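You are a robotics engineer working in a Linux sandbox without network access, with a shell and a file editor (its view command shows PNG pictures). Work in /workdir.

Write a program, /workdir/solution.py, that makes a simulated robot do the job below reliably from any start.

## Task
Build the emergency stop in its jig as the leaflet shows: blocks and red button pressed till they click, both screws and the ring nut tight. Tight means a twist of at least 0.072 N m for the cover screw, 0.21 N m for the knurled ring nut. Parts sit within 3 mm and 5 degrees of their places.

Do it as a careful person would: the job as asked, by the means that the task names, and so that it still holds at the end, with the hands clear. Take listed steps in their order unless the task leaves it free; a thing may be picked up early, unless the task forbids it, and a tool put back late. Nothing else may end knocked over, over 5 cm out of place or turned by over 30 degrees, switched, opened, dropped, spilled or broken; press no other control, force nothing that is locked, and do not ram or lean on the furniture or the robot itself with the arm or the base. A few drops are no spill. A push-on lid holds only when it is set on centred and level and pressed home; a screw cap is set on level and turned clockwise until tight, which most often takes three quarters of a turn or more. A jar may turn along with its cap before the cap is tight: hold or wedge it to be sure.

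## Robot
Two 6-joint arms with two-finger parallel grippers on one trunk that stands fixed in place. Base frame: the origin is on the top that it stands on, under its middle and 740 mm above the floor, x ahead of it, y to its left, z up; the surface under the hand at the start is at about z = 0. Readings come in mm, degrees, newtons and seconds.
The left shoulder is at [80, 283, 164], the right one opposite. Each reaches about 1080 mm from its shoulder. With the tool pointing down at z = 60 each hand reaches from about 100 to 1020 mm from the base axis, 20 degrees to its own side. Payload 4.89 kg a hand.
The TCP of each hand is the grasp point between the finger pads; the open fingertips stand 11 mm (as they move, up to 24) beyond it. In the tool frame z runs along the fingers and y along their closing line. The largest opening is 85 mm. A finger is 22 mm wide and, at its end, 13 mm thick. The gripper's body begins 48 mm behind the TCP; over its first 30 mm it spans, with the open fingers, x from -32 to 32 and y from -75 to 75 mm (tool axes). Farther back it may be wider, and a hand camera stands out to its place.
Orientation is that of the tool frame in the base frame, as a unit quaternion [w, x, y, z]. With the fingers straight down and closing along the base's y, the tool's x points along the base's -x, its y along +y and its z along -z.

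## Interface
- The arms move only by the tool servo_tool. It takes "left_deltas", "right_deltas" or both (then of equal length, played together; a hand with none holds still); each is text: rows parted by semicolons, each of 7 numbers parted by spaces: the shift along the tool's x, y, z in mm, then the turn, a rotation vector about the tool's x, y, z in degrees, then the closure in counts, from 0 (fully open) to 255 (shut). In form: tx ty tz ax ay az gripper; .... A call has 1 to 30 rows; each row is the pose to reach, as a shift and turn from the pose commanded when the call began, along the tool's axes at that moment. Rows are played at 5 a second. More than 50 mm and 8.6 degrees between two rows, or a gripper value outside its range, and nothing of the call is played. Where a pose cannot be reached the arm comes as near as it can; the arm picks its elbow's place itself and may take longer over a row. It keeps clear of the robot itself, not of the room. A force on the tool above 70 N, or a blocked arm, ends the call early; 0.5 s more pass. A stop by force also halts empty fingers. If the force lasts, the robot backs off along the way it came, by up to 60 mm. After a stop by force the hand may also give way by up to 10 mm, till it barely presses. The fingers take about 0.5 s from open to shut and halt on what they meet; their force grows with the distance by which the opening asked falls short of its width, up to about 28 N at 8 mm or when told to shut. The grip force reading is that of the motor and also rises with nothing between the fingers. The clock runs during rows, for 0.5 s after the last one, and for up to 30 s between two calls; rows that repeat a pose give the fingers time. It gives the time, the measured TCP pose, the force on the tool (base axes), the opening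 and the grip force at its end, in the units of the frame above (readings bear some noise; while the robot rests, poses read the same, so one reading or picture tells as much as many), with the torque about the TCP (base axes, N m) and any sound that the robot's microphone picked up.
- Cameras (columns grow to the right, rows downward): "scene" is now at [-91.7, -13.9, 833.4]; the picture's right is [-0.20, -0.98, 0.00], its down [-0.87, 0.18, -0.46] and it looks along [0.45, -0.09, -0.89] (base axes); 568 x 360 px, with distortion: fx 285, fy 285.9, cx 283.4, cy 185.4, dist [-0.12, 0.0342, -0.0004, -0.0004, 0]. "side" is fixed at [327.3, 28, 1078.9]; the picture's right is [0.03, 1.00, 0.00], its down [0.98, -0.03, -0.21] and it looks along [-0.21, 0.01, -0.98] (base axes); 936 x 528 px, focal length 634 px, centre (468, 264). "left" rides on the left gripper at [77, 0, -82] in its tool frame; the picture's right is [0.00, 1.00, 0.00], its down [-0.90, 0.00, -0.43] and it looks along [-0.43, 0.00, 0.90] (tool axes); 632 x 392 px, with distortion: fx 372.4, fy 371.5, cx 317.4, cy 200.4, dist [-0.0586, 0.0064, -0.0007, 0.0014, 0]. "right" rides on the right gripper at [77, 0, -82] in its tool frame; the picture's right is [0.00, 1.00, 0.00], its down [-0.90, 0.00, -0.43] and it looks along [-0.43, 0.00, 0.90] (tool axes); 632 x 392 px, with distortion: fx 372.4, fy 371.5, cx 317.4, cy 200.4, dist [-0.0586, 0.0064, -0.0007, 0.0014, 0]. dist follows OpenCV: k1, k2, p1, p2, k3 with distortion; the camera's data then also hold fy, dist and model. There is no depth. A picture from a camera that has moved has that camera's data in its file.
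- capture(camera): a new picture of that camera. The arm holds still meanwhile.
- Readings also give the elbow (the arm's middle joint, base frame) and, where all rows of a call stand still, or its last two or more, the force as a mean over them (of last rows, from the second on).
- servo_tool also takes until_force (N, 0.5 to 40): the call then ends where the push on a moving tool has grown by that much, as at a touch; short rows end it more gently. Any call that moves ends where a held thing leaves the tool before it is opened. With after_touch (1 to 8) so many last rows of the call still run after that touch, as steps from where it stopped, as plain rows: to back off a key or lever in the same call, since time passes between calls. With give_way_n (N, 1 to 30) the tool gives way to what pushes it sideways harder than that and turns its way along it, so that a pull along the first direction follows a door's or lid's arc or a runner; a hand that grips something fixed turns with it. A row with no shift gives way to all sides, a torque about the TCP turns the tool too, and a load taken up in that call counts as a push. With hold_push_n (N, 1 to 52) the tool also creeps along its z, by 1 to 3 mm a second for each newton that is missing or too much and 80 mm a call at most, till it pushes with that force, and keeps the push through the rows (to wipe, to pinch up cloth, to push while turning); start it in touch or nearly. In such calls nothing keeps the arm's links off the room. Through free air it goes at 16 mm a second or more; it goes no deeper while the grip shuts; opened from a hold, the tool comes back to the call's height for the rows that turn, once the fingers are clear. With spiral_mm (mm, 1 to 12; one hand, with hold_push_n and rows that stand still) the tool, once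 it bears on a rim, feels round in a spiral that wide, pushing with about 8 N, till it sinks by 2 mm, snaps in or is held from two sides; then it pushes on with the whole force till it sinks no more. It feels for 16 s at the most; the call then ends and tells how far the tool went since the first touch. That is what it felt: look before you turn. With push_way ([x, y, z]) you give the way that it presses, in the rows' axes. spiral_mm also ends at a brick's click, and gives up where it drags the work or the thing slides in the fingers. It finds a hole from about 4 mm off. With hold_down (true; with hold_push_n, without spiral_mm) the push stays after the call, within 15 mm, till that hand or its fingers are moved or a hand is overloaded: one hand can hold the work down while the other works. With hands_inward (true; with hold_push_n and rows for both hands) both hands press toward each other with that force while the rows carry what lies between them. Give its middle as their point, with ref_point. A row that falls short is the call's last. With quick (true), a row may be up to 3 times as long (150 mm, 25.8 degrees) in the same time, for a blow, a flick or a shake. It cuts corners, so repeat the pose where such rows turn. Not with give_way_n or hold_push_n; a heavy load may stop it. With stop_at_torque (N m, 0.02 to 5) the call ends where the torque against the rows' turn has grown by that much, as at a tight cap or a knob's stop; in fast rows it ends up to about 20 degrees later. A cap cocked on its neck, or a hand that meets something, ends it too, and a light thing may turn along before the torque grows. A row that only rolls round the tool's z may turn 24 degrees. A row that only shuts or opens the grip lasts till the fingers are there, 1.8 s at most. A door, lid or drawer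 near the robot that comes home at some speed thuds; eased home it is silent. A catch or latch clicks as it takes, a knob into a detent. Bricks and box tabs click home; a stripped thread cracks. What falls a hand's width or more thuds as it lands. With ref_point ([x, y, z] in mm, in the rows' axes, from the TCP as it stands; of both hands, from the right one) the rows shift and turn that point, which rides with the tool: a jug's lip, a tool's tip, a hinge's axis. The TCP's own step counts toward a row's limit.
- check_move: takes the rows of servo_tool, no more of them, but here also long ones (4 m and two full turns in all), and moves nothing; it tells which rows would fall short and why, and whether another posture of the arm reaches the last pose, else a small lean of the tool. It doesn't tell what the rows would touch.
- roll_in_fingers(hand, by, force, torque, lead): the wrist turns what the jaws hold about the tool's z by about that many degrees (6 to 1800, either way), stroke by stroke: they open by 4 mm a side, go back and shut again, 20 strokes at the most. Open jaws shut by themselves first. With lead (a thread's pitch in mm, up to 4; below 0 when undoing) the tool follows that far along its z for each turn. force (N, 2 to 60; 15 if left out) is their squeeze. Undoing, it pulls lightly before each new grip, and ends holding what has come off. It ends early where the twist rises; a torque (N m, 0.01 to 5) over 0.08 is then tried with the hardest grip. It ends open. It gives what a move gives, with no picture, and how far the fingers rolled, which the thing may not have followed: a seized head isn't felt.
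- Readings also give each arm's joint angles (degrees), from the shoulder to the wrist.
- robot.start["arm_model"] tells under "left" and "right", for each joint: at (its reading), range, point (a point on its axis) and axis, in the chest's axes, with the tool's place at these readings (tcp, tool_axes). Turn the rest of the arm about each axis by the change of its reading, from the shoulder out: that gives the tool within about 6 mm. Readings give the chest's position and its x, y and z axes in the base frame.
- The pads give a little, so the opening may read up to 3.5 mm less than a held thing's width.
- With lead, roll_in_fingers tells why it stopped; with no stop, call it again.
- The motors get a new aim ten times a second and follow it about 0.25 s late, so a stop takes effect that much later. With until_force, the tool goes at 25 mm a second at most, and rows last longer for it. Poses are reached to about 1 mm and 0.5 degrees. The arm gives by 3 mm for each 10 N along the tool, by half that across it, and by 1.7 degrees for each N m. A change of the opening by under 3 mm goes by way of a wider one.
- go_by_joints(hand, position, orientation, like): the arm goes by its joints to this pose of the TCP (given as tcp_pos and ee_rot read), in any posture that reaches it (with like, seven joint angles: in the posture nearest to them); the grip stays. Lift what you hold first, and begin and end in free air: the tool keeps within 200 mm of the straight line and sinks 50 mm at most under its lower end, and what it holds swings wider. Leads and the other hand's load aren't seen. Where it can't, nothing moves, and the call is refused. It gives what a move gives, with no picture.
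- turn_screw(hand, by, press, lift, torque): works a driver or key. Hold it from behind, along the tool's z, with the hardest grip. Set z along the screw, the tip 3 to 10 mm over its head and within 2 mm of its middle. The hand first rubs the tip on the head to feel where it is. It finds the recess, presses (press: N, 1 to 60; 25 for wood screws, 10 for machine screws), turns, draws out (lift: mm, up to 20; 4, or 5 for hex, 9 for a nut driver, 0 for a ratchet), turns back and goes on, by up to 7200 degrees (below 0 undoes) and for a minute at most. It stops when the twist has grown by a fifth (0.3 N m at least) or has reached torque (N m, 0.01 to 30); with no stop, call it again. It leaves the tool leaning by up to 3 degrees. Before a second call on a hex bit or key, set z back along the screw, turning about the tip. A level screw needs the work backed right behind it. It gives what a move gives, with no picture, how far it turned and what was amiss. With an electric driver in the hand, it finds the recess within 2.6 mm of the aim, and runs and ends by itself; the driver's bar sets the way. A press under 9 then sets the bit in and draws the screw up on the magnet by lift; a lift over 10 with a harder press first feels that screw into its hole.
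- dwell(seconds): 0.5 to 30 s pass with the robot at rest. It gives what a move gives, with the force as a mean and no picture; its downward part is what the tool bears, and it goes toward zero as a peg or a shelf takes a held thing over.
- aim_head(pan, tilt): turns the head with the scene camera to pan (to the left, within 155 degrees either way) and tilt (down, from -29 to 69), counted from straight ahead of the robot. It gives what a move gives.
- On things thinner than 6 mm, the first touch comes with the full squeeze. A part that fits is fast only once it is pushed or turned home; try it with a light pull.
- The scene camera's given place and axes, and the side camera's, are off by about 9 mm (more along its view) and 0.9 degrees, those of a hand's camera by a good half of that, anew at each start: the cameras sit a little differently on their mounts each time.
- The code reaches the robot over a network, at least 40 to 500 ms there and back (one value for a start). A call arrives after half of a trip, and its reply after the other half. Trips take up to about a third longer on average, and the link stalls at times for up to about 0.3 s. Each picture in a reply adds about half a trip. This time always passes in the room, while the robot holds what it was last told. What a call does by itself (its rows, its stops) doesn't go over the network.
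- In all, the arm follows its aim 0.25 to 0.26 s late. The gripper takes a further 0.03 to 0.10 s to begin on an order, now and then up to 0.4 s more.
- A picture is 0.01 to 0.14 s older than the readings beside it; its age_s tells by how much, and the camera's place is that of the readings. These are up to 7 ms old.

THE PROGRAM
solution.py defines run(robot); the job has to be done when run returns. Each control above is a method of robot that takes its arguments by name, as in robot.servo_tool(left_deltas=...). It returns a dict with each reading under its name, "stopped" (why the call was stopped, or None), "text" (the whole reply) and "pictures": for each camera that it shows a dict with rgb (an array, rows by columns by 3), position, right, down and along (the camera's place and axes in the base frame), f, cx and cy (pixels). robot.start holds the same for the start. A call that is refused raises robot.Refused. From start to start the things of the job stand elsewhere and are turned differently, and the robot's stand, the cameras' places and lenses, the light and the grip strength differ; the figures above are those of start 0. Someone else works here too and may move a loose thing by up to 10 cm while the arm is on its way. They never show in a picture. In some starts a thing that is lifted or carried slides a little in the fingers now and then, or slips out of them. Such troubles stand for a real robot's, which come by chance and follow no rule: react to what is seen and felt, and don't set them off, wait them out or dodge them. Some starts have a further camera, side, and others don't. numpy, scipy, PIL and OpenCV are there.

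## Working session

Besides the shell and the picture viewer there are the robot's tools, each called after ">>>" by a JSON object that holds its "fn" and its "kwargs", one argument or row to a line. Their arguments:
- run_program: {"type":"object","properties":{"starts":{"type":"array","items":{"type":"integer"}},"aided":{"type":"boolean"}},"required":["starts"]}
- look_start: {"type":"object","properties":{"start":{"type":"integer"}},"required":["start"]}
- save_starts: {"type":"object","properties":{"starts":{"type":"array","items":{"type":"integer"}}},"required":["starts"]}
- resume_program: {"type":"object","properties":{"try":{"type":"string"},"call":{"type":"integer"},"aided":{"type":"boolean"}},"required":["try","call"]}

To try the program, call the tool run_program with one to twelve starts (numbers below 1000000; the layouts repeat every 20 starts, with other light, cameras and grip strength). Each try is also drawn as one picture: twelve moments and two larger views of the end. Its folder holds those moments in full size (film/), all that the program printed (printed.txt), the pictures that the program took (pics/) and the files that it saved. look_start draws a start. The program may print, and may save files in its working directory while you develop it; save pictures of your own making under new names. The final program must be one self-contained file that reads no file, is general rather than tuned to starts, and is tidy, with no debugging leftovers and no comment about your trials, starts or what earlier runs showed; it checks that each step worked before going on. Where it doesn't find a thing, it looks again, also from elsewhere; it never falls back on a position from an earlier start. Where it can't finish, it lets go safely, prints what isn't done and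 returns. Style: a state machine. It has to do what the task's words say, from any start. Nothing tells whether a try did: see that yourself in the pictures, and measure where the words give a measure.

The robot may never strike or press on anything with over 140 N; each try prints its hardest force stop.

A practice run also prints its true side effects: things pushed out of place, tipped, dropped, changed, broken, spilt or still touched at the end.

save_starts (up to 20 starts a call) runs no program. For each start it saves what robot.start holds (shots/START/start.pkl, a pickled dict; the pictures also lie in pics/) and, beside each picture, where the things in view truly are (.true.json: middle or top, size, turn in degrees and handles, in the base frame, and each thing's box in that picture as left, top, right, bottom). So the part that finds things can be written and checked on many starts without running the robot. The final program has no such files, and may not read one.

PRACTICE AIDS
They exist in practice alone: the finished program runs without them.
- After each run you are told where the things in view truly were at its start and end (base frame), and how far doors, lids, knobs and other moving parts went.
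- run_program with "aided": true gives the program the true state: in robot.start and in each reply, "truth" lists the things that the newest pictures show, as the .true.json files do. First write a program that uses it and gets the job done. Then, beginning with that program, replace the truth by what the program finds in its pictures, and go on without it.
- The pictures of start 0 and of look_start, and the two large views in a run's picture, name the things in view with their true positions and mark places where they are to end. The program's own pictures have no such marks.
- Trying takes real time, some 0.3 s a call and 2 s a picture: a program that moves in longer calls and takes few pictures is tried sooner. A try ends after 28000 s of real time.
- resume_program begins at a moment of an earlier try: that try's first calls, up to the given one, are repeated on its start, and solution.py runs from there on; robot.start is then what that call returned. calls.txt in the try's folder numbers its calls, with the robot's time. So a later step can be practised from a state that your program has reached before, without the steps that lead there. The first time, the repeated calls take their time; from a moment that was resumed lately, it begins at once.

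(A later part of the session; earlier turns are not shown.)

```bash
cd /workdir; ls; ls src dev runs; cat src/a_head.py
```

```text
dev
mont.py
pics
runs
shots
solution.py
src
start0
t.py
tab.py
v
dev:
base0.py
e3.npy
e_r3.npy
e_r4.npy
vis0.py
x1.py

runs:
002_start0
003_start0
004_start6
005_start6
006_start6
007_start6
008_start6
009_start6
010_start6
011_start6
012_start6
013_start6
014_start6
015_start6
016_start6
017_start6
018_start6
019_start6
020_start6
021_start6
022_start6
023_start6
024_start6
025_start6
026_start6
027_start6
028_start6
029_start6

src:
a_head.py
b_shapes.py
c_kin.py
"""Builds an emergency stop in its jig with a two-armed robot.

The job is a state machine (class Job) that follows the leaflet: two contact
blocks, the terminal block, the cover, two screws, the legend ring, the ring
nut and the red button.  Lengths are in mm, angles in degrees, forces in N.
"""
import itertools
import math
from dataclasses import dataclass, field, replace

import cv2
import numpy as np
from scipy.ndimage import gaussian_filter1d
from scipy.sparse.csgraph import dijkstra
from scipy.spatial.transform import Rotation


class Failed(Exception):
    """A step did not work."""


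class Blocked(Failed):
    """The arm has no clear way to a pose."""


class Dropped(Failed):
    """The thing in the hand has left it."""


# ---------------------------------------------------------------- geometry

UP = np.array([0.0, 0.0, 1.0])
DOWNWARD = np.diag([-1.0, 1.0, -1.0])


def vec(*values):
    return np.array(values, float)


def norm(v):
    return np.linalg.norm(v, axis=-1)


def unit(v):
    return v / np.maximum(norm(v)[..., None], 1e-9)


def wrap(angle, period=360.0):
    return (angle + period / 2) % period - period / 2


def bearing(v):
    return math.degrees(math.atan2(v[1], v[0]))


def toward(angle):
    return vec(math.cos(math.radians(angle)), math.sin(math.radians(angle)), 0)


def turn(rotvec):
    return Rotation.from_rotvec(np.array(rotvec, float), degrees=True).as_matrix()


def rotvec_of(matrix):
    return Rotation.from_matrix(matrix).as_rotvec(degrees=True)


def swing(a, b):
    """Rotation vector of the shortest turn from direction a to direction b."""
    axis = np.cross(a, b)
    return unit(axis) * math.degrees(math.atan2(norm(axis), np.dot(a, b)))


@dataclass(eq=False)
class Pose:
    """A rigid placement: origin p and axes R (columns)."""
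    p: np.ndarray
    R: np.ndarray

    def __matmul__(self, other):
        return Pose(self.p + self.R @ other.p, self.R @ other.R)

    def inv(self):
        return Pose(-self.R.T @ self.p, self.R.T)

    def apply(self, points):
        return np.asarray(points, float) @ self.R.T + self.p

    def shifted(self, shift):
        return Pose(self.p + shift, self.R)

    def raised(self, height):
        return self.shifted(height * UP)

    def at_height(self, z):
        return self.raised(z - self.p[2])

    def turned(self, rotvec, about=None):
        """This pose after a turn round a point (its origin if left out), in base axes."""
        about, R = self.p if about is None else about, turn(rotvec)
        return Pose(about + R @ (self.p - about), R @ self.R)

    def angle_to(self, other):
        return float(norm(rotvec_of(self.R.T @ other.R)))

    @property
    def yaw(self):
        return bearing(self.R[:, 0])

    @property
    def tilt(self):
        return math.degrees(math.acos(np.clip(self.R[2, 2], -1, 1)))


def upright(x=0.0, y=0.0, z=0.0, yaw=0.0):
    return Pose(vec(x, y, z), turn([0, 0, yaw]))


def pointing_down(p, yaw=0.0, lean=0.0):
    """A tool pose; lean > 0 swings the fingertips away from the camera."""
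    return Pose(np.array(p, float), turn([0, 0, yaw]) @ turn([0, -lean, 0]) @ DOWNWARD)
```

```bash
cd /workdir; cat src/b_shapes.py src/c_kin.py
```

```text
# ------------------------------------------------------------------ shapes

def beads(a, b, radius, count):
    """Spheres along a link; a and b may hold one point for each pose."""
    share = np.linspace(0, 1, count)[:, None]
    a, b = np.asarray(a, float)[..., None, :], np.asarray(b, float)[..., None, :]
    return a + (b - a) * share, np.full(count, float(radius))


def join(chains):
    return (np.concatenate([c[0] for c in chains], axis=-2),
            np.concatenate([c[1] for c in chains]))


def gap(a, b):
    """Least distance between two sets of spheres, for each pose."""
    squares = ((a[0] ** 2).sum(-1)[..., :, None] + (b[0] ** 2).sum(-1)[..., None, :]
               - 2 * a[0] @ np.swapaxes(b[0], -1, -2))
    return (np.sqrt(np.maximum(squares, 0)) - a[1][:, None] - b[1]).min(axis=(-1, -2))


@dataclass
class Solid:
    """A box (half sizes hx, hy) or, without hy, a cylinder (radius hx) or a cone
    (radius top at its upper end).  With z0 = z1 it is only an outline on a face."""
    z0: float
    z1: float
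    hx: float
    hy: float = None
    x: float = 0.0
    y: float = 0.0
    top: float = None
    colour: str = None
    drawn: bool = True

    @property
    def flat(self):
        return self.z1 == self.z0

    @property
    def middle(self):
        return vec(self.x, self.y, (self.z0 + self.z1) / 2)

    @property
    def radii(self):
        return self.hx, self.hx if self.top is None else self.top

    @property
    def half(self):
        wide = max(self.radii)
        return vec(wide, wide if self.hy is None else self.hy, (self.z1 - self.z0) / 2)

    def corners(self):
        if self.hy is not None:
            return self.middle + self.half * np.array(list(itertools.product((-1, 1), repeat=3)))
        ring = np.array([toward(a) for a in range(0, 360, 20)])
        return np.vstack([vec(self.x, self.y, z) + r * ring for z, r in zip((self.z0, self.z1), self.radii)])

    def edges(self, eye):
        """Points on the edges and outlines as seen from eye, and the edges' directions."""
        lines, points, along = [], [], []
        levels = [self.z1] if self.flat else [self.z0, self.z1]
        if self.hy is not None:
            signs = np.array([(1, 1), (-1, 1), (-1, -1), (1, -1)])
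            ring = [[vec(self.x + sx * self.hx, self.y + sy * self.hy, z) for sx, sy in signs] for z in levels]
            lines += [(level[i - 1], level[i]) for level in ring for i in range(4)]
            lines += [] if self.flat else list(zip(*ring))
        else:
            for z, r in zip(levels, self.radii):
                out = np.array([toward(a) for a in np.arange(0, 360, 360 / int(np.clip(2 * r, 12, 32)))])
                points.append(vec(self.x, self.y, z) + r * out)
                along.append(np.cross(UP, out))
            if not self.flat:
                (r0, r1), sight = self.radii, eye - self.middle
                ratio = (r0 + (r1 - r0) * (eye[2] - self.z0) / (self.z1 - self.z0)) / max(norm(sight[:2]), 1e-6)
                for side in (1, -1) if abs(ratio) < 0.95 else ():
                    out = toward(bearing(sight) + side * math.degrees(math.acos(ratio)))
                    lines.append((vec(self.x, self.y, self.z0) + r0 * out, vec(self.x, self.y, self.z1) + r1 * out))
        for a, b in lines:
            length = norm(b - a)
            count, trim = int(np.clip(length / 3, 2, 14)), np.clip(2.0 / length, 0.06, 0.3)
            points.append(a + (b - a) * np.linspace(trim, 1 - trim, count)[:, None])
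            along.append(np.tile((b - a) / length, (count, 1)))
        return np.vstack(points), np.vstack(along)

    def hides(self, points, eye):
        """Whether the solid stands between each point and the eye."""
        start, way, half = points - self.middle, eye - points, self.half - 0.5
        way = np.where(np.abs(way) < 1e-6, 1e-6, way)
        enter, leave = (-np.sign(way) * half - start) / way, (np.sign(way) * half - start) / way
        if self.hy is None:
            a, b = (way[:, :2] ** 2).sum(1), (way[:, :2] * start[:, :2]).sum(1)
            root = np.sqrt(np.maximum(b * b - a * ((start[:, :2] ** 2).sum(1) - (min(self.radii) - 0.5) ** 2), 0))
            enter[:, :2], leave[:, :2] = ((-b - root) / a)[:, None], ((-b + root) / a)[:, None]
        return np.maximum(enter.max(1), 0) < leave.min(1)

    def gap(self, centres, radii):
        """Least distance to spheres given in the solid's own frame, for each pose."""
        q = np.abs(centres - self.middle)
        if self.hy is None:
            d = np.stack([norm(q[..., :2]) - self.half[0], q[..., 2] - self.half[2]], axis=-1)
        else:
            d = q - self.half
        return (norm(np.maximum(d, 0)) + np.minimum(d.max(-1), 0) - radii).min(-1)

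    def spheres(self):
        radius = max(self.half.min(), 7.0)
        spans = [np.linspace(-1, 1, math.ceil(h / radius * 1.3)) * (h - radius) if h > radius else [0.0]
                 for h in self.half]
        centres = self.middle + np.array(list(itertools.product(*spans)))
        return centres, np.full(len(centres), radius * 1.15)


@dataclass(eq=False)
class Shape:
    """Solids in a frame whose z is up when the thing stands as it is built in."""
    colour: str
    solids: list
    period: float = 180.0     # it looks the same after this turn about z; 0 if round

    @property
    def bodies(self):
        return [s for s in self.solids if not s.flat]

    def corners(self):
        return np.vstack([s.corners() for s in self.bodies])

    @property
    def middle(self):
        corners = self.corners()
        return (corners.min(0) + corners.max(0)) / 2

    def spheres(self):
        return join([s.spheres() for s in self.bodies])

    def edges(self, eye):
        """The edge points that the shape itself does not hide, and their directions."""
        points, along = map(np.vstack, zip(*[s.edges(eye) for s in self.solids if s.drawn]))
        seen = ~np.any([s.hides(points, eye) for s in self.bodies], axis=0)
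        return points[seen], along[seen]

    def carrying(self, other, seat):
        """This shape with another one standing on it, turned by a multiple of 90 degrees."""
        across, added = abs(seat.R[0, 0]) < 0.5, []
        for s in other.solids:
            x, y, z = seat.apply([s.x, s.y, 0])
            s = replace(s, x=x, y=y, z0=s.z0 + z, z1=s.z1 + z)
            added.append(replace(s, hx=s.hy, hy=s.hx) if across and s.hy is not None else s)
        return Shape(self.colour, self.solids + added, self.period)


def mark(z, hx, hy=None, x=0.0, y=0.0, colour=None):
    return Solid(z, z, hx, hy, x, y, colour=colour)


BOTH = (1, -1)
JIG = Shape("wood", [Solid(0, 18, 80, 50, colour="wood"), Solid(18, 30, 57.5, 29.5, colour="grey", drawn=False)]
            + [mark(18, 3.8, x=69 * sx, y=38 * sy) for sx in BOTH for sy in BOTH])
CASE = Shape("grey", [mark(30, 56, 29, colour="grey"), mark(16, 6.4, 19.4, x=31)]
             + [part for s in BOTH for part in (
                 Solid(18, 30, 8, 29, x=48 * s, drawn=False), Solid(18, 30, 40, 3.5, y=25.5 * s, drawn=False),
                 Solid(30, 34, 40, 1.2, y=23.2 * s, drawn=False), mark(30, 2.7, x=49 * s),
                 mark(16, 7.4, 16.4, x=9 * s))], 360)
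TRAY = Shape("wood", [Solid(0, 30, 75, 65, colour="wood")])
CONTACT = Shape("red", [Solid(0, 40, 16, 7, colour="red"), Solid(40, 42, 3, 3)]
                + [mark(40, 2.7, x=10 * s) for s in BOTH])
TERMINAL = Shape("green", [Solid(0, 40, 19, 6, colour="green")]
                 + [mark(40, 2.7, x=x) for x in (-13.5, -4.5, 4.5, 13.5)])
COVER = Shape("grey", [Solid(0, 34, 56, 29, colour="grey"), Solid(34, 50, 10.6, colour="grey"), mark(50, 6.35)]
              + [mark(34, 2.8, x=49 * s) for s in BOTH])
SCREW = Shape("steel", [Solid(0, 40, 2.5, colour="steel"), Solid(40, 44, 4.5, colour="steel")], 0)
RING = Shape("yellow", [Solid(0, 4, 27, colour="yellow"), mark(4, 11.5, colour="hole")], 0)
NUT = Shape("black", [Solid(0, 11, 16, colour="black"), mark(11, 11.4)], 0)
BUTTON = Shape("red", [Solid(0, 13, 6), Solid(13, 24, 10, colour="red"), Solid(24, 32, 20, colour="red"),
                       Solid(32, 36, 20, top=13, colour="red", drawn=False)], 0)
DRIVER = Shape("blue", [Solid(0, 4, 0.5, top=2.8), Solid(4, 99, 3), Solid(99, 123, 12.6, colour="blue"),
                        Solid(123, 145, 12.6, top=16), Solid(145, 188, 16),
                        Solid(188, 203, 16, top=11, colour="blue")], 0)
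LEAFLET = Shape("white", [Solid(0, 297, 2, 210, colour="white")], 360)


@dataclass(eq=False)
class Thing:
    """Something on the bench; pose is None while its place is not known."""
    name: str
    shape: Shape
    pose: Pose = None

    @property
    def middle(self):
        return self.pose.apply(self.shape.middle)

    def gap(self, spheres):
        centres = self.pose.inv().apply(spheres[0])
        return np.min([s.gap(centres, spheres[1]) for s in self.shape.bodies], axis=0)

# ------------------------------------------------- arm model and obstacles

SIDE = {"left": 1, "right": -1}
OTHER = {"left": "right", "right": "left"}
UPPER_ARM, FOREARM, WRIST_STEP, TOOL_LENGTH = 425.0, 392.0, 100.0, 242.0
UPPER_ARM_OFFSET, FOREARM_OFFSET, WRIST_OFFSET = 138.0, 7.0, 134.0
ROLL_LIMIT = 172.0
ROOM = (vec(-300, -745, -100), vec(715, 745, 1300))


def fingertip(opening):
    """How far the fingertips stand beyond the TCP."""
    return float(np.interp(opening, [0, 20, 42, 58, 72, 85], [24, 24.2, 22.3, 19.5, 15.8, 11]))


def gripper_spheres(opening):
    """The gripper with its camera as spheres in the tool frame."""
    tip, pad = fingertip(opening), opening / 2
    chains = [beads([0, 0, -140], [0, 0, -95], 40, 3), beads([0, 0, -70], [0, 0, -70], 30, 1),
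              beads([40, 0, -110], [79, 0, -92], 19, 3), beads([-42, 0, -102], [-42, 0, -82], 20, 2)]
    for s in BOTH:
        chains += [beads([0, s * 30, -68], [0, s * 58, -74], 20, 3),
                   beads([0, s * 60, -58], [0, s * 62, -44], 17, 2),
                   beads([0, s * (pad + 17), tip - 42], [0, s * (pad + 24), tip - 52], 15, 2)]
        for x in (5, -5):
            chains.append(beads([x, s * (pad + 6), tip - 6], [x, s * (pad + 7), tip - 30], 7, 4))
    return join(chains)


MAST = join([beads([0, 0, 20], [0, 0, 60], 50, 2), beads([0, 0, 100], [-160, 0, 780], 30, 24),
             beads([-150, 0, 850], [-150, 0, 850], 130, 1)])
MAST_BAR = Solid(93, 113, 109, 25, x=-30)


class Skeleton:
    """One arm with its elbow up, for a row of tool poses (p: n x 3, R: n x 3 x 3)."""

    def __init__(self, hand, base, p, R):
        s, z_tool = SIDE[hand], R[:, :, 2]
        self.base, self.p, self.R = base, p, R
        self.wrist3 = p - TOOL_LENGTH * z_tool
        d = self.wrist3 - base
        radius = np.hypot(d[:, 0], d[:, 1])
        heading = np.arctan2(d[:, 1], d[:, 0]) + s * np.arcsin(np.minimum(WRIST_OFFSET / radius, 1))
        ahead = np.c_[np.cos(heading), np.sin(heading), 0 * heading]
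        self.aside = s * np.c_[np.sin(heading), -np.cos(heading), 0 * heading]
        step = unit(s * np.cross(self.aside, z_tool))
        self.wrist2 = self.wrist3 - WRIST_STEP * step
        self.wrist1 = self.wrist2 - WRIST_OFFSET * self.aside
        out, up = ((self.wrist1 - base) * ahead).sum(1), self.wrist1[:, 2] - base[2]
        span = np.clip(np.hypot(out, up), 40, UPPER_ARM + FOREARM)
        shoulder = np.arctan2(out, up) - np.arccos(np.clip(
            (span**2 + UPPER_ARM**2 - FOREARM**2) / (2 * span * UPPER_ARM), -1, 1))
        self.elbow = base + UPPER_ARM * (np.sin(shoulder)[:, None] * ahead + np.cos(shoulder)[:, None] * UP)
        self.heading = np.degrees(heading)
        self.roll = np.degrees(np.arctan2((np.cross(step, R[:, :, 0]) * z_tool).sum(1),
                                          -(step * R[:, :, 0]).sum(1)))
        self.reachable = ((radius > WRIST_OFFSET + 25) & (span > 135) & (span < 805)
                          & (np.degrees(shoulder) > -90) & (np.abs(self.roll) < ROLL_LIMIT)
                          & (np.abs(self.heading) < 160) & (np.abs((self.aside * z_tool).sum(1)) < 0.9))

    def spheres(self, tool):
        """Groups of spheres: column and upper arm, forearm, wrist, gripper."""
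        side, base, z_tool = self.aside, np.broadcast_to(self.base, self.p.shape), self.R[:, :, 2]
        upper = join([beads(base - 120 * UP, base + 15 * UP, 62, 4),
                      beads(base + 50 * side, base + 152 * side, 62, 4),
                      beads(base + UPPER_ARM_OFFSET * side, self.elbow + UPPER_ARM_OFFSET * side, 52, 11)])
        fore = join([beads(self.elbow + 25 * side, self.elbow + 148 * side, 58, 4),
                     beads(self.elbow + FOREARM_OFFSET * side, self.wrist1 + FOREARM_OFFSET * side, 41, 12),
                     beads(self.wrist1 - 14 * side, self.wrist1 + 50 * side, 42, 3)])
        step = unit(self.wrist3 - self.wrist2)
        wrist = join([beads(self.wrist2 - 50 * side, self.wrist2, 42, 2),
                      beads(self.wrist2 - 12 * step, self.wrist3, 42, 4),
                      beads(self.wrist3 - 20 * z_tool, self.wrist3 + 75 * z_tool, 42, 4)])
        gripper = (self.p[:, None] + tool[0] @ self.R.transpose(0, 2, 1), tool[1])
        return upper, fore, wrist, gripper
```

```bash
cd /workdir; cat dev/base0.py; cat dev/vis0.py; cat mont.py; cat tab.py
```

```text
import math, pickle
import numpy as np, cv2
from scipy.spatial.transform import Rotation as Rot

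def quat_R(q): return Rot.from_quat([q[1],q[2],q[3],q[0]]).as_matrix()
def R_quat(R):
    x,y,z,w=Rot.from_matrix(R).as_quat(); return [float(w),float(x),float(y),float(z)]
def rot(axis,deg): return Rot.from_rotvec(np.array(axis,float)/np.linalg.norm(axis)*math.radians(deg)).as_matrix()
DOWN=np.diag([-1.,1,-1])
def down(yaw=0,pitch=0,roll=0): return rot([0,0,1],yaw)@rot([0,1,0],-pitch)@rot([1,0,0],roll)@DOWN
CAM=np.array([77.,0,-82]); CAMDIR=np.array([-0.43,0,0.903])
class B:
    def __init__(s,robot):
        s.r=robot; s.last=dict(robot.start); s.grip={'left':0,'right':0}; s.n=0
    def upd(s,o):
        s.last.update(o); return o
    def pose(s,h): return np.array(s.last[h+'_tcp_pos'],float),quat_R(s.last[h+'_ee_rot'])
    def rows(s,h,p,R,step=40,astep=8,g=None):
        p0,R0=s.pose(h)
        if R is None: R=R0
        if g is not None: s.grip[h]=g
        d=R0.T@(np.array(p,float)-p0); rv=Rot.from_matrix(R0.T@R).as_rotvec(degrees=True)
        n=max(1,math.ceil(np.linalg.norm(d)/step),math.ceil(np.linalg.norm(rv)/astep))
        return n,[list(d*(i+1)/n)+list(rv*(i+1)/n)+[s.grip[h]] for i in range(n)]
    def txt(s,rows): return '; '.join(' '.join(f'{v:.2f}' for v in r[:6])+f' {int(r[6])}' for r in rows)
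    def send(s,h,rows,**kw):
        return s.upd(s.r.servo_tool(**{h+'_deltas':s.txt(rows)},**kw))
    def check(s,h,p,R=None):
        n,rows=s.rows(h,p,R)
        return s.r.check_move(**{h+'_deltas':s.txt(rows[:30])})
    def move(s,h,p,R=None,step=40,astep=8,g=None,hold=0,**kw):
        while True:
            n,rows=s.rows(h,p,R,step,astep,g)
            rows+= [rows[-1]]*hold
            o=s.send(h,rows[:30],**kw)
            if n<=30 or o['stopped']: break
        if o['stopped']: print('STOP',o['stopped'])
        return o
    def rel(s,h,d,**kw): return s.move(h,s.pose(h)[0]+d,**kw)
    def setgrip(s,h,g,n=1):
        s.grip[h]=g; return s.send(h,[[0]*6+[g]]*n)
    def look(s,h,target,dist,yaw=0,pitch=0,roll=0):
        R=down(yaw,pitch,roll); cam=np.array(target,float)-R@CAMDIR*dist
        return s.move(h,cam-R@CAM,R,hold=2)
    def cap(s,c,name=None):
        o=s.upd(s.r.capture(camera=c))
        if name: pickle.dump(s.last,open(name+'.pkl','wb'))
        return o
    def show(s,h,tag=''):
        L=s.last
        print(tag,'t',L['t'],h,L[h+'_tcp_pos'],'F',L[h+'_contact_force'],'T',L[h+'_wrist_torque'],'w',L[h+'_width'],'gf',L[h+'_gripper_force'],'q',L[h+'_joint angles'],'stop',L['stopped'])
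LOG=open('log.txt','w')
def log(*a): print(*a,file=LOG,flush=True)
STD=None
def extra(o):
    skip=('left_','right_','chest','head','t:','left joints','right joints')
    return ' | '.join(l[:500] for l in o['text'].split('\n') if not l.startswith(skip))
def show(s,h,tag=''):
    L=s.last; R=s.pose(h)[1]; yaw=math.degrees(math.atan2(-R[1,0],-R[0,0]))
    log(tag,'t',L['t'],L[h+'_tcp_pos'],f'yaw {yaw:.1f} tilt {np.round(np.degrees(R[:2,2]),1)}','F',L[h+'_contact_force'],'T',L[h+'_wrist_torque'],'w',L[h+'_width'],'gf',L[h+'_gripper_force'],extra(L))
B.show=show
def move(s,h,p,R=None,step=40,astep=8,g=None,hold=0,**kw):
    while True:
        n,rows=s.rows(h,p,R,step,astep,g)
        rows+= [rows[-1]]*hold
        o=s.send(h,rows[:30],**kw)
        if n<=30 or o['stopped']: break
    return o
B.move=move
def fine(s,h,p,R,tol=.15,verbose=False,**kw):
    s.move(h,p,R,**kw); E=[]
    for i in range(6):
        p0,R0=s.pose(h); e=np.linalg.norm(p0-p); a=np.degrees(Rot.from_matrix(R0.T@R).magnitude()); E.append((round(float(e),2),round(float(a),2)))
        if e<tol*1.5 and a<.15: break
        s.move(h,p,R,hold=1)
    if verbose: log('fine',E)
B.fine=fine
def cnt(w): return int(round(np.clip((85-w)/85*255,0,255)))
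def truth(o,name):
    return [(t['centre'],t['yaw'],t['tilt']) for t in o.get('truth',[]) if t['name']==name]
def cmdpose(s,h):
    if not hasattr(s,'C'): s.C={}; s.P={}
    if h not in s.C: s.C[h]=s.pose(h); s.P[h]=1.
    return s.C[h]
def rows(s,h,p,R,step=40,astep=8,g=None):
    p0,R0=cmdpose(s,h)
    if R is None: R=R0
    if g is not None: s.grip[h]=g
    d=R0.T@(np.array(p,float)-p0); rv=Rot.from_matrix(R0.T@R).as_rotvec(degrees=True)
    n=max(1,math.ceil(np.linalg.norm(d)/step),math.ceil(np.linalg.norm(rv)/astep))
    return n,[list(d*(i+1)/n)+list(rv*(i+1)/n)+[s.grip[h]] for i in range(n)]
def reset(s,h):
    cmdpose(s,h); p,R=s.pose(h); F=np.array(s.last[h+'_contact_force']); Ft=R.T@F
    s.C[h]=(p-R@(Ft*[.15,.15,.3])*(np.linalg.norm(F)>2),R); s.P[h]=2.
def send(s,h,rows,**kw):
    p0,R0=cmdpose(s,h)
    o=s.upd(s.r.servo_tool(**{h+'_deltas':s.txt(rows)},**kw))
    if o['stopped'] or 'hold_push_n' in kw: reset(s,h); return o
    r=np.array(rows[-1]); p=p0+R0@r[:3]; R=R0@Rot.from_rotvec(r[3:6],degrees=True).as_matrix()
    s.P[h]+=.02+(np.linalg.norm(r[:3])/200)**2
    if np.linalg.norm(o[h+'_contact_force'])<2:
        K=s.P[h]/(s.P[h]+1); s.P[h]*=1-K; pm,Rm=s.pose(h); p=p+K*(pm-p); R=Rot.from_rotvec(K*Rot.from_matrix(Rm@R.T).as_rotvec()).as_matrix()@R
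    s.C[h]=(p,R); return o
def fine(s,h,p,R,tol=.35,verbose=False,**kw):
    s.move(h,p,R,**kw); E=[]; p=np.array(p,float); q=p.copy()
    for i in range(8):
        e=s.pose(h)[0]-p; E.append(round(float(np.linalg.norm(e[:2])),2))
        if E[-1]<tol: break
        q[:2]-=.5*e[:2]; s.move(h,q,R)
    if verbose: log('fine',E)
    return q
def rel(s,h,d,**kw): return s.move(h,cmdpose(s,h)[0]+d,**kw)
B.rows=rows; B.send=send; B.fine=fine; B.rel=rel
_upd=B.upd
def upd(s,o):
    _upd(s,o)
    if 'short' in o['text']: log('!!',extra(o))
    return o
B.upd=upd
import math,pickle,numpy as np,cv2
from scipy.spatial.transform import Rotation as Rot
from scipy.optimize import least_squares
np.set_printoptions(precision=3,suppress=True,linewidth=150)
def rv(v): return Rot.from_rotvec(np.radians(v)).as_matrix()
class V:
    def __init__(s,f,cam=None):
        o=pickle.load(open(f,'rb')); s.o=o
        cam=cam or list(o['pictures'])[0]; c=o['pictures'][cam]; s.c=c; s.rgb=c['rgb']; s.img=c['rgb'].astype(np.float32)
        R=np.array([c['right'],c['down'],c['along']]).T; u,_,vt=np.linalg.svd(R); s.R0=u@vt; s.p0=np.array(c['position'],float)
        s.K=np.array([[c['f'],0,c['cx']],[0,c.get('fy',c['f']),c['cy']],[0,0,1.]]); s.d=np.array(c.get('dist',[0]*5),float)
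        s.set(np.zeros(6))
    def set(s,e): s.R=s.R0@rv(e[3:6]); s.p=s.p0+s.R0@e[:3]; s.fs=1+(e[6] if len(e)>6 else 0); return s
    def proj(s,P):
        Q=(np.atleast_2d(P)-s.p)@s.R; x=Q[:,0]/Q[:,2]; y=Q[:,1]/Q[:,2]; r=x*x+y*y; k1,k2,p1,p2,k3=s.d
        g=1+r*(k1+r*(k2+r*k3))
        return np.c_[(x*g+2*p1*x*y+p2*(r+2*x*x))*s.K[0,0]*s.fs+s.K[0,2],(y*g+p1*(r+2*y*y)+2*p2*x*y)*s.K[1,1]*s.fs+s.K[1,2]]
    def ray(s,uv):
        n=cv2.undistortPoints(np.array(uv,float).reshape(-1,1,2),s.K,s.d).reshape(-1,2)/s.fs
        return np.c_[n,np.ones(len(n))]@s.R.T
    def hit(s,uv,z):
        d=s.ray(uv); return s.p+d*((z-s.p[2])/d[:,2])[:,None]
    def ortho(s,c,z,w,h,res,grid=0):
        xs=(np.arange(int(w/res))+.5)*res-w/2; ys=(np.arange(int(h/res))+.5)*res-h/2
        X,Y=np.meshgrid(xs,ys); P=np.c_[c[0]+Y.ravel(),c[1]+X.ravel(),np.full(X.size,z)]
        uv=s.proj(P).astype(np.float32).reshape(*X.shape,2)
        im=cv2.remap(s.rgb[:,:,::-1],uv[...,0],uv[...,1],cv2.INTER_CUBIC)
        if grid:
            for g in range(-200,201,grid):
                a=int((g+w/2)/res); b=int((g+h/2)/res)
                cv2.line(im,(a,0),(a,8),(0,255,255),1); cv2.line(im,(0,b),(8,b),(0,255,255),1)
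                cv2.putText(im,str(g),(a-8,20),0,.35,(0,255,255),1); cv2.putText(im,str(g),(10,b+3),0,.35,(0,255,255),1)
        return im
UP=np.array([0,0,1.])
def seg(a,b,n1=UP,n2=None,step=2.,trim=1.5):
    a=np.array(a,float);b=np.array(b,float);L=np.linalg.norm(b-a);t=(b-a)/L
    return (a,b,np.array(n1,float),np.array(n1 if n2 is None else n2,float))
class Geo:
    def __init__(s): s.L=[]
    def line(s,a,b,n,n1=UP,n2=None,trim=.08):
        a=np.array(a,float);b=np.array(b,float);t=(b-a)/np.linalg.norm(b-a)
        for u in np.linspace(trim,1-trim,n): s.L.append(np.r_[a+(b-a)*u,t,n1,n1 if n2 is None else n2])
    def rect(s,cx,cy,hx,hy,z,nx,ny,foot=False,trim=.08):
        for sg in(1,-1):
            s.line((cx-hx,cy+sg*hy,z),(cx+hx,cy+sg*hy,z),nx,(0,sg,0) if foot else UP,None,trim)
            s.line((cx+sg*hx,cy-hy,z),(cx+sg*hx,cy+hy,z),ny,(sg,0,0) if foot else UP,None,trim)
    def circ(s,cx,cy,r,z,n,foot=0):
        for a in np.arange(n)*2*np.pi/n:
            d=np.array([np.cos(a),np.sin(a),0]); nn=d*foot if foot else UP
            s.L.append(np.r_[np.array([cx,cy,z])+r*d,-d[1],d[0],0,nn,nn])
    def arr(s,x=0,y=0,yaw=0):
        A=np.array(s.L).reshape(-1,4,3)@rv([0,0,yaw]).T; A[:,0,:2]+=[x,y]; return A
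def search(v,uv,n,reach):
    s=np.arange(-reach-2.5,reach+2.51,.5); t=np.c_[-n[:,1],n[:,0]]; pr=0
    for k in(-1,0,1):
        Q=(uv[:,None]+s[None,:,None]*n[:,None]+k*t[:,None]).astype(np.float32)
        pr=pr+cv2.remap(v.img,Q[...,0],Q[...,1],cv2.INTER_CUBIC)/3
    from scipy.ndimage import gaussian_filter1d
    g=np.linalg.norm(gaussian_filter1d(pr,1.2,axis=1,order=1),axis=2)*2
    pk=np.zeros_like(g); m=(g[:,1:-1]>g[:,:-2])&(g[:,1:-1]>=g[:,2:]); pk[:,1:-1]=g[:,1:-1]*m
    sc=np.sqrt(pk)*np.exp(-.5*(s/reach)**2)*(abs(s)<=reach); k=sc.argmax(1).clip(1,len(s)-2); i=np.arange(len(k))
    off=.5*(g[i,k-1]-g[i,k+1])/np.minimum(g[i,k-1]-2*g[i,k]+g[i,k+1],-1e-6)
    return s[k]+.5*off.clip(-1,1),pk[i,k]
def fit(vs,model,x0,sig,reaches=(6,4,3,2,2),cam=None):
    x=np.array(x0,float); x0=x.copy(); sig=np.array(sig,float)
    for reach in reaches:
        D=[]; A=model(x)
        for v in vs:
            if cam: cam(v,x)
            w=v.p-A[:,0]; w/=np.linalg.norm(w,axis=1)[:,None]
            vis=np.maximum((w*A[:,2]).sum(1),(w*A[:,3]).sum(1))>.12
            uv=v.proj(A[:,0]); t=v.proj(A[:,0]+.2*A[:,1])-uv; t/=np.linalg.norm(t,axis=1)[:,None]; n=np.c_[-t[:,1],t[:,0]]
            vis&=(uv>8).all(1)&(uv[:,0]<624)&(uv[:,1]<384)
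            i=np.nonzero(vis)[0]; o,g=search(v,uv[i],n[i],reach); ok=g>2.5
            D.append((i[ok],(uv[i]+o[:,None]*n[i])[ok],n[i][ok],np.sqrt(np.minimum(g[ok]/15,1))))
        def res(x):
            A=model(x); r=[]
            for v,(i,q,n,w) in zip(vs,D):
                if cam: cam(v,x)
                r.append(((v.proj(A[i,0])-q)*n).sum(1)*w)
            return np.concatenate(r+[(x-x0)/sig*.4])
        s=least_squares(res,x,loss='cauchy',f_scale=max(.3,reach/5),max_nfev=12); x=s.x
    r=s.fun[:-len(x)]; fit.D=D; fit.r=r
    return x,np.median(abs(r)),(abs(r)<.6).mean()
def draw(v,A,sc=3,box=None):
    w=v.p-A[:,0]; w/=np.linalg.norm(w,axis=1)[:,None]
    vis=np.maximum((w*A[:,2]).sum(1),(w*A[:,3]).sum(1))>.12
    uv=v.proj(A[vis,0]); im=cv2.resize(v.rgb[:,:,::-1],None,fx=sc,fy=sc,interpolation=cv2.INTER_CUBIC)
    for q in uv: cv2.circle(im,tuple(np.round(((q+.5)*sc-.5)*8).astype(int)),8,(255,0,255),-1,cv2.LINE_AA,3)
    if box:
        c=(uv.mean(0)*sc).astype(int); im=cv2.copyMakeBorder(im,box,box,box,box,0); im=im[c[1]+box//2:c[1]+box//2+box,c[0]+box//2:c[0]+box//2+box]
    return im
import sys,pickle,cv2,numpy as np
def load(f):
    if f.endswith('.pkl'):
        o=pickle.load(open(f,'rb')); return list(o['pictures'].values())[0]['rgb'][:,:,::-1].copy()
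    return cv2.imread(f)
a=sys.argv[1:]; cols=int(a[0]); sc=float(a[1]); flip=a[2]=='f'; ims=[]
for f in a[3:]:
    crop=None
    if ':' in f: f,c=f.split(':'); crop=list(map(int,c.split(',')))
    im=load(f)
    if crop: im=im[crop[1]:crop[3],crop[0]:crop[2]]
    if flip: im=im[::-1,::-1]
    im=cv2.resize(im,None,fx=sc,fy=sc,interpolation=cv2.INTER_CUBIC if sc>1 else cv2.INTER_AREA)
    cv2.putText(im,f.split('/')[-1][:-4],(4,14),0,0.45,(0,255,255),1)
    ims.append(im)
h=max(i.shape[0] for i in ims); w=max(i.shape[1] for i in ims)
ims=[cv2.copyMakeBorder(i,0,h-i.shape[0],0,w-i.shape[1],0) for i in ims]
while len(ims)%cols: ims.append(ims[0]*0)
cv2.imwrite('/workdir/v/a.png',np.vstack([np.hstack(ims[i:i+cols]) for i in range(0,len(ims),cols)]))
import json,glob,pickle
for s in range(20):
    th={}
    for f in glob.glob(f'shots/{s}/pics/*.true.json'):
        for t in json.load(open(f))['things']:
            th[(t['name'],tuple(t['centre']))]=t
    st=pickle.load(open(f'shots/{s}/start.pkl','rb'))
    print(s,list(st['pictures']),st['head pan, tilt'],'sh',st['arm_model']['left']['point'][0],'cz',st['chest position'][2], 'L',st['left_tcp_pos'],'R',st['right_tcp_pos'])
    print('   ','; '.join(f"{k[0].split()[-1] if 'block' not in k[0] else k[0][:4]} {int(k[1][0])},{int(k[1][1])},{int(k[1][2])} y{int(t['yaw'])}"+(f" t{t['tilt']}" if t['tilt'] else '') for k,t in sorted(th.items())))
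```

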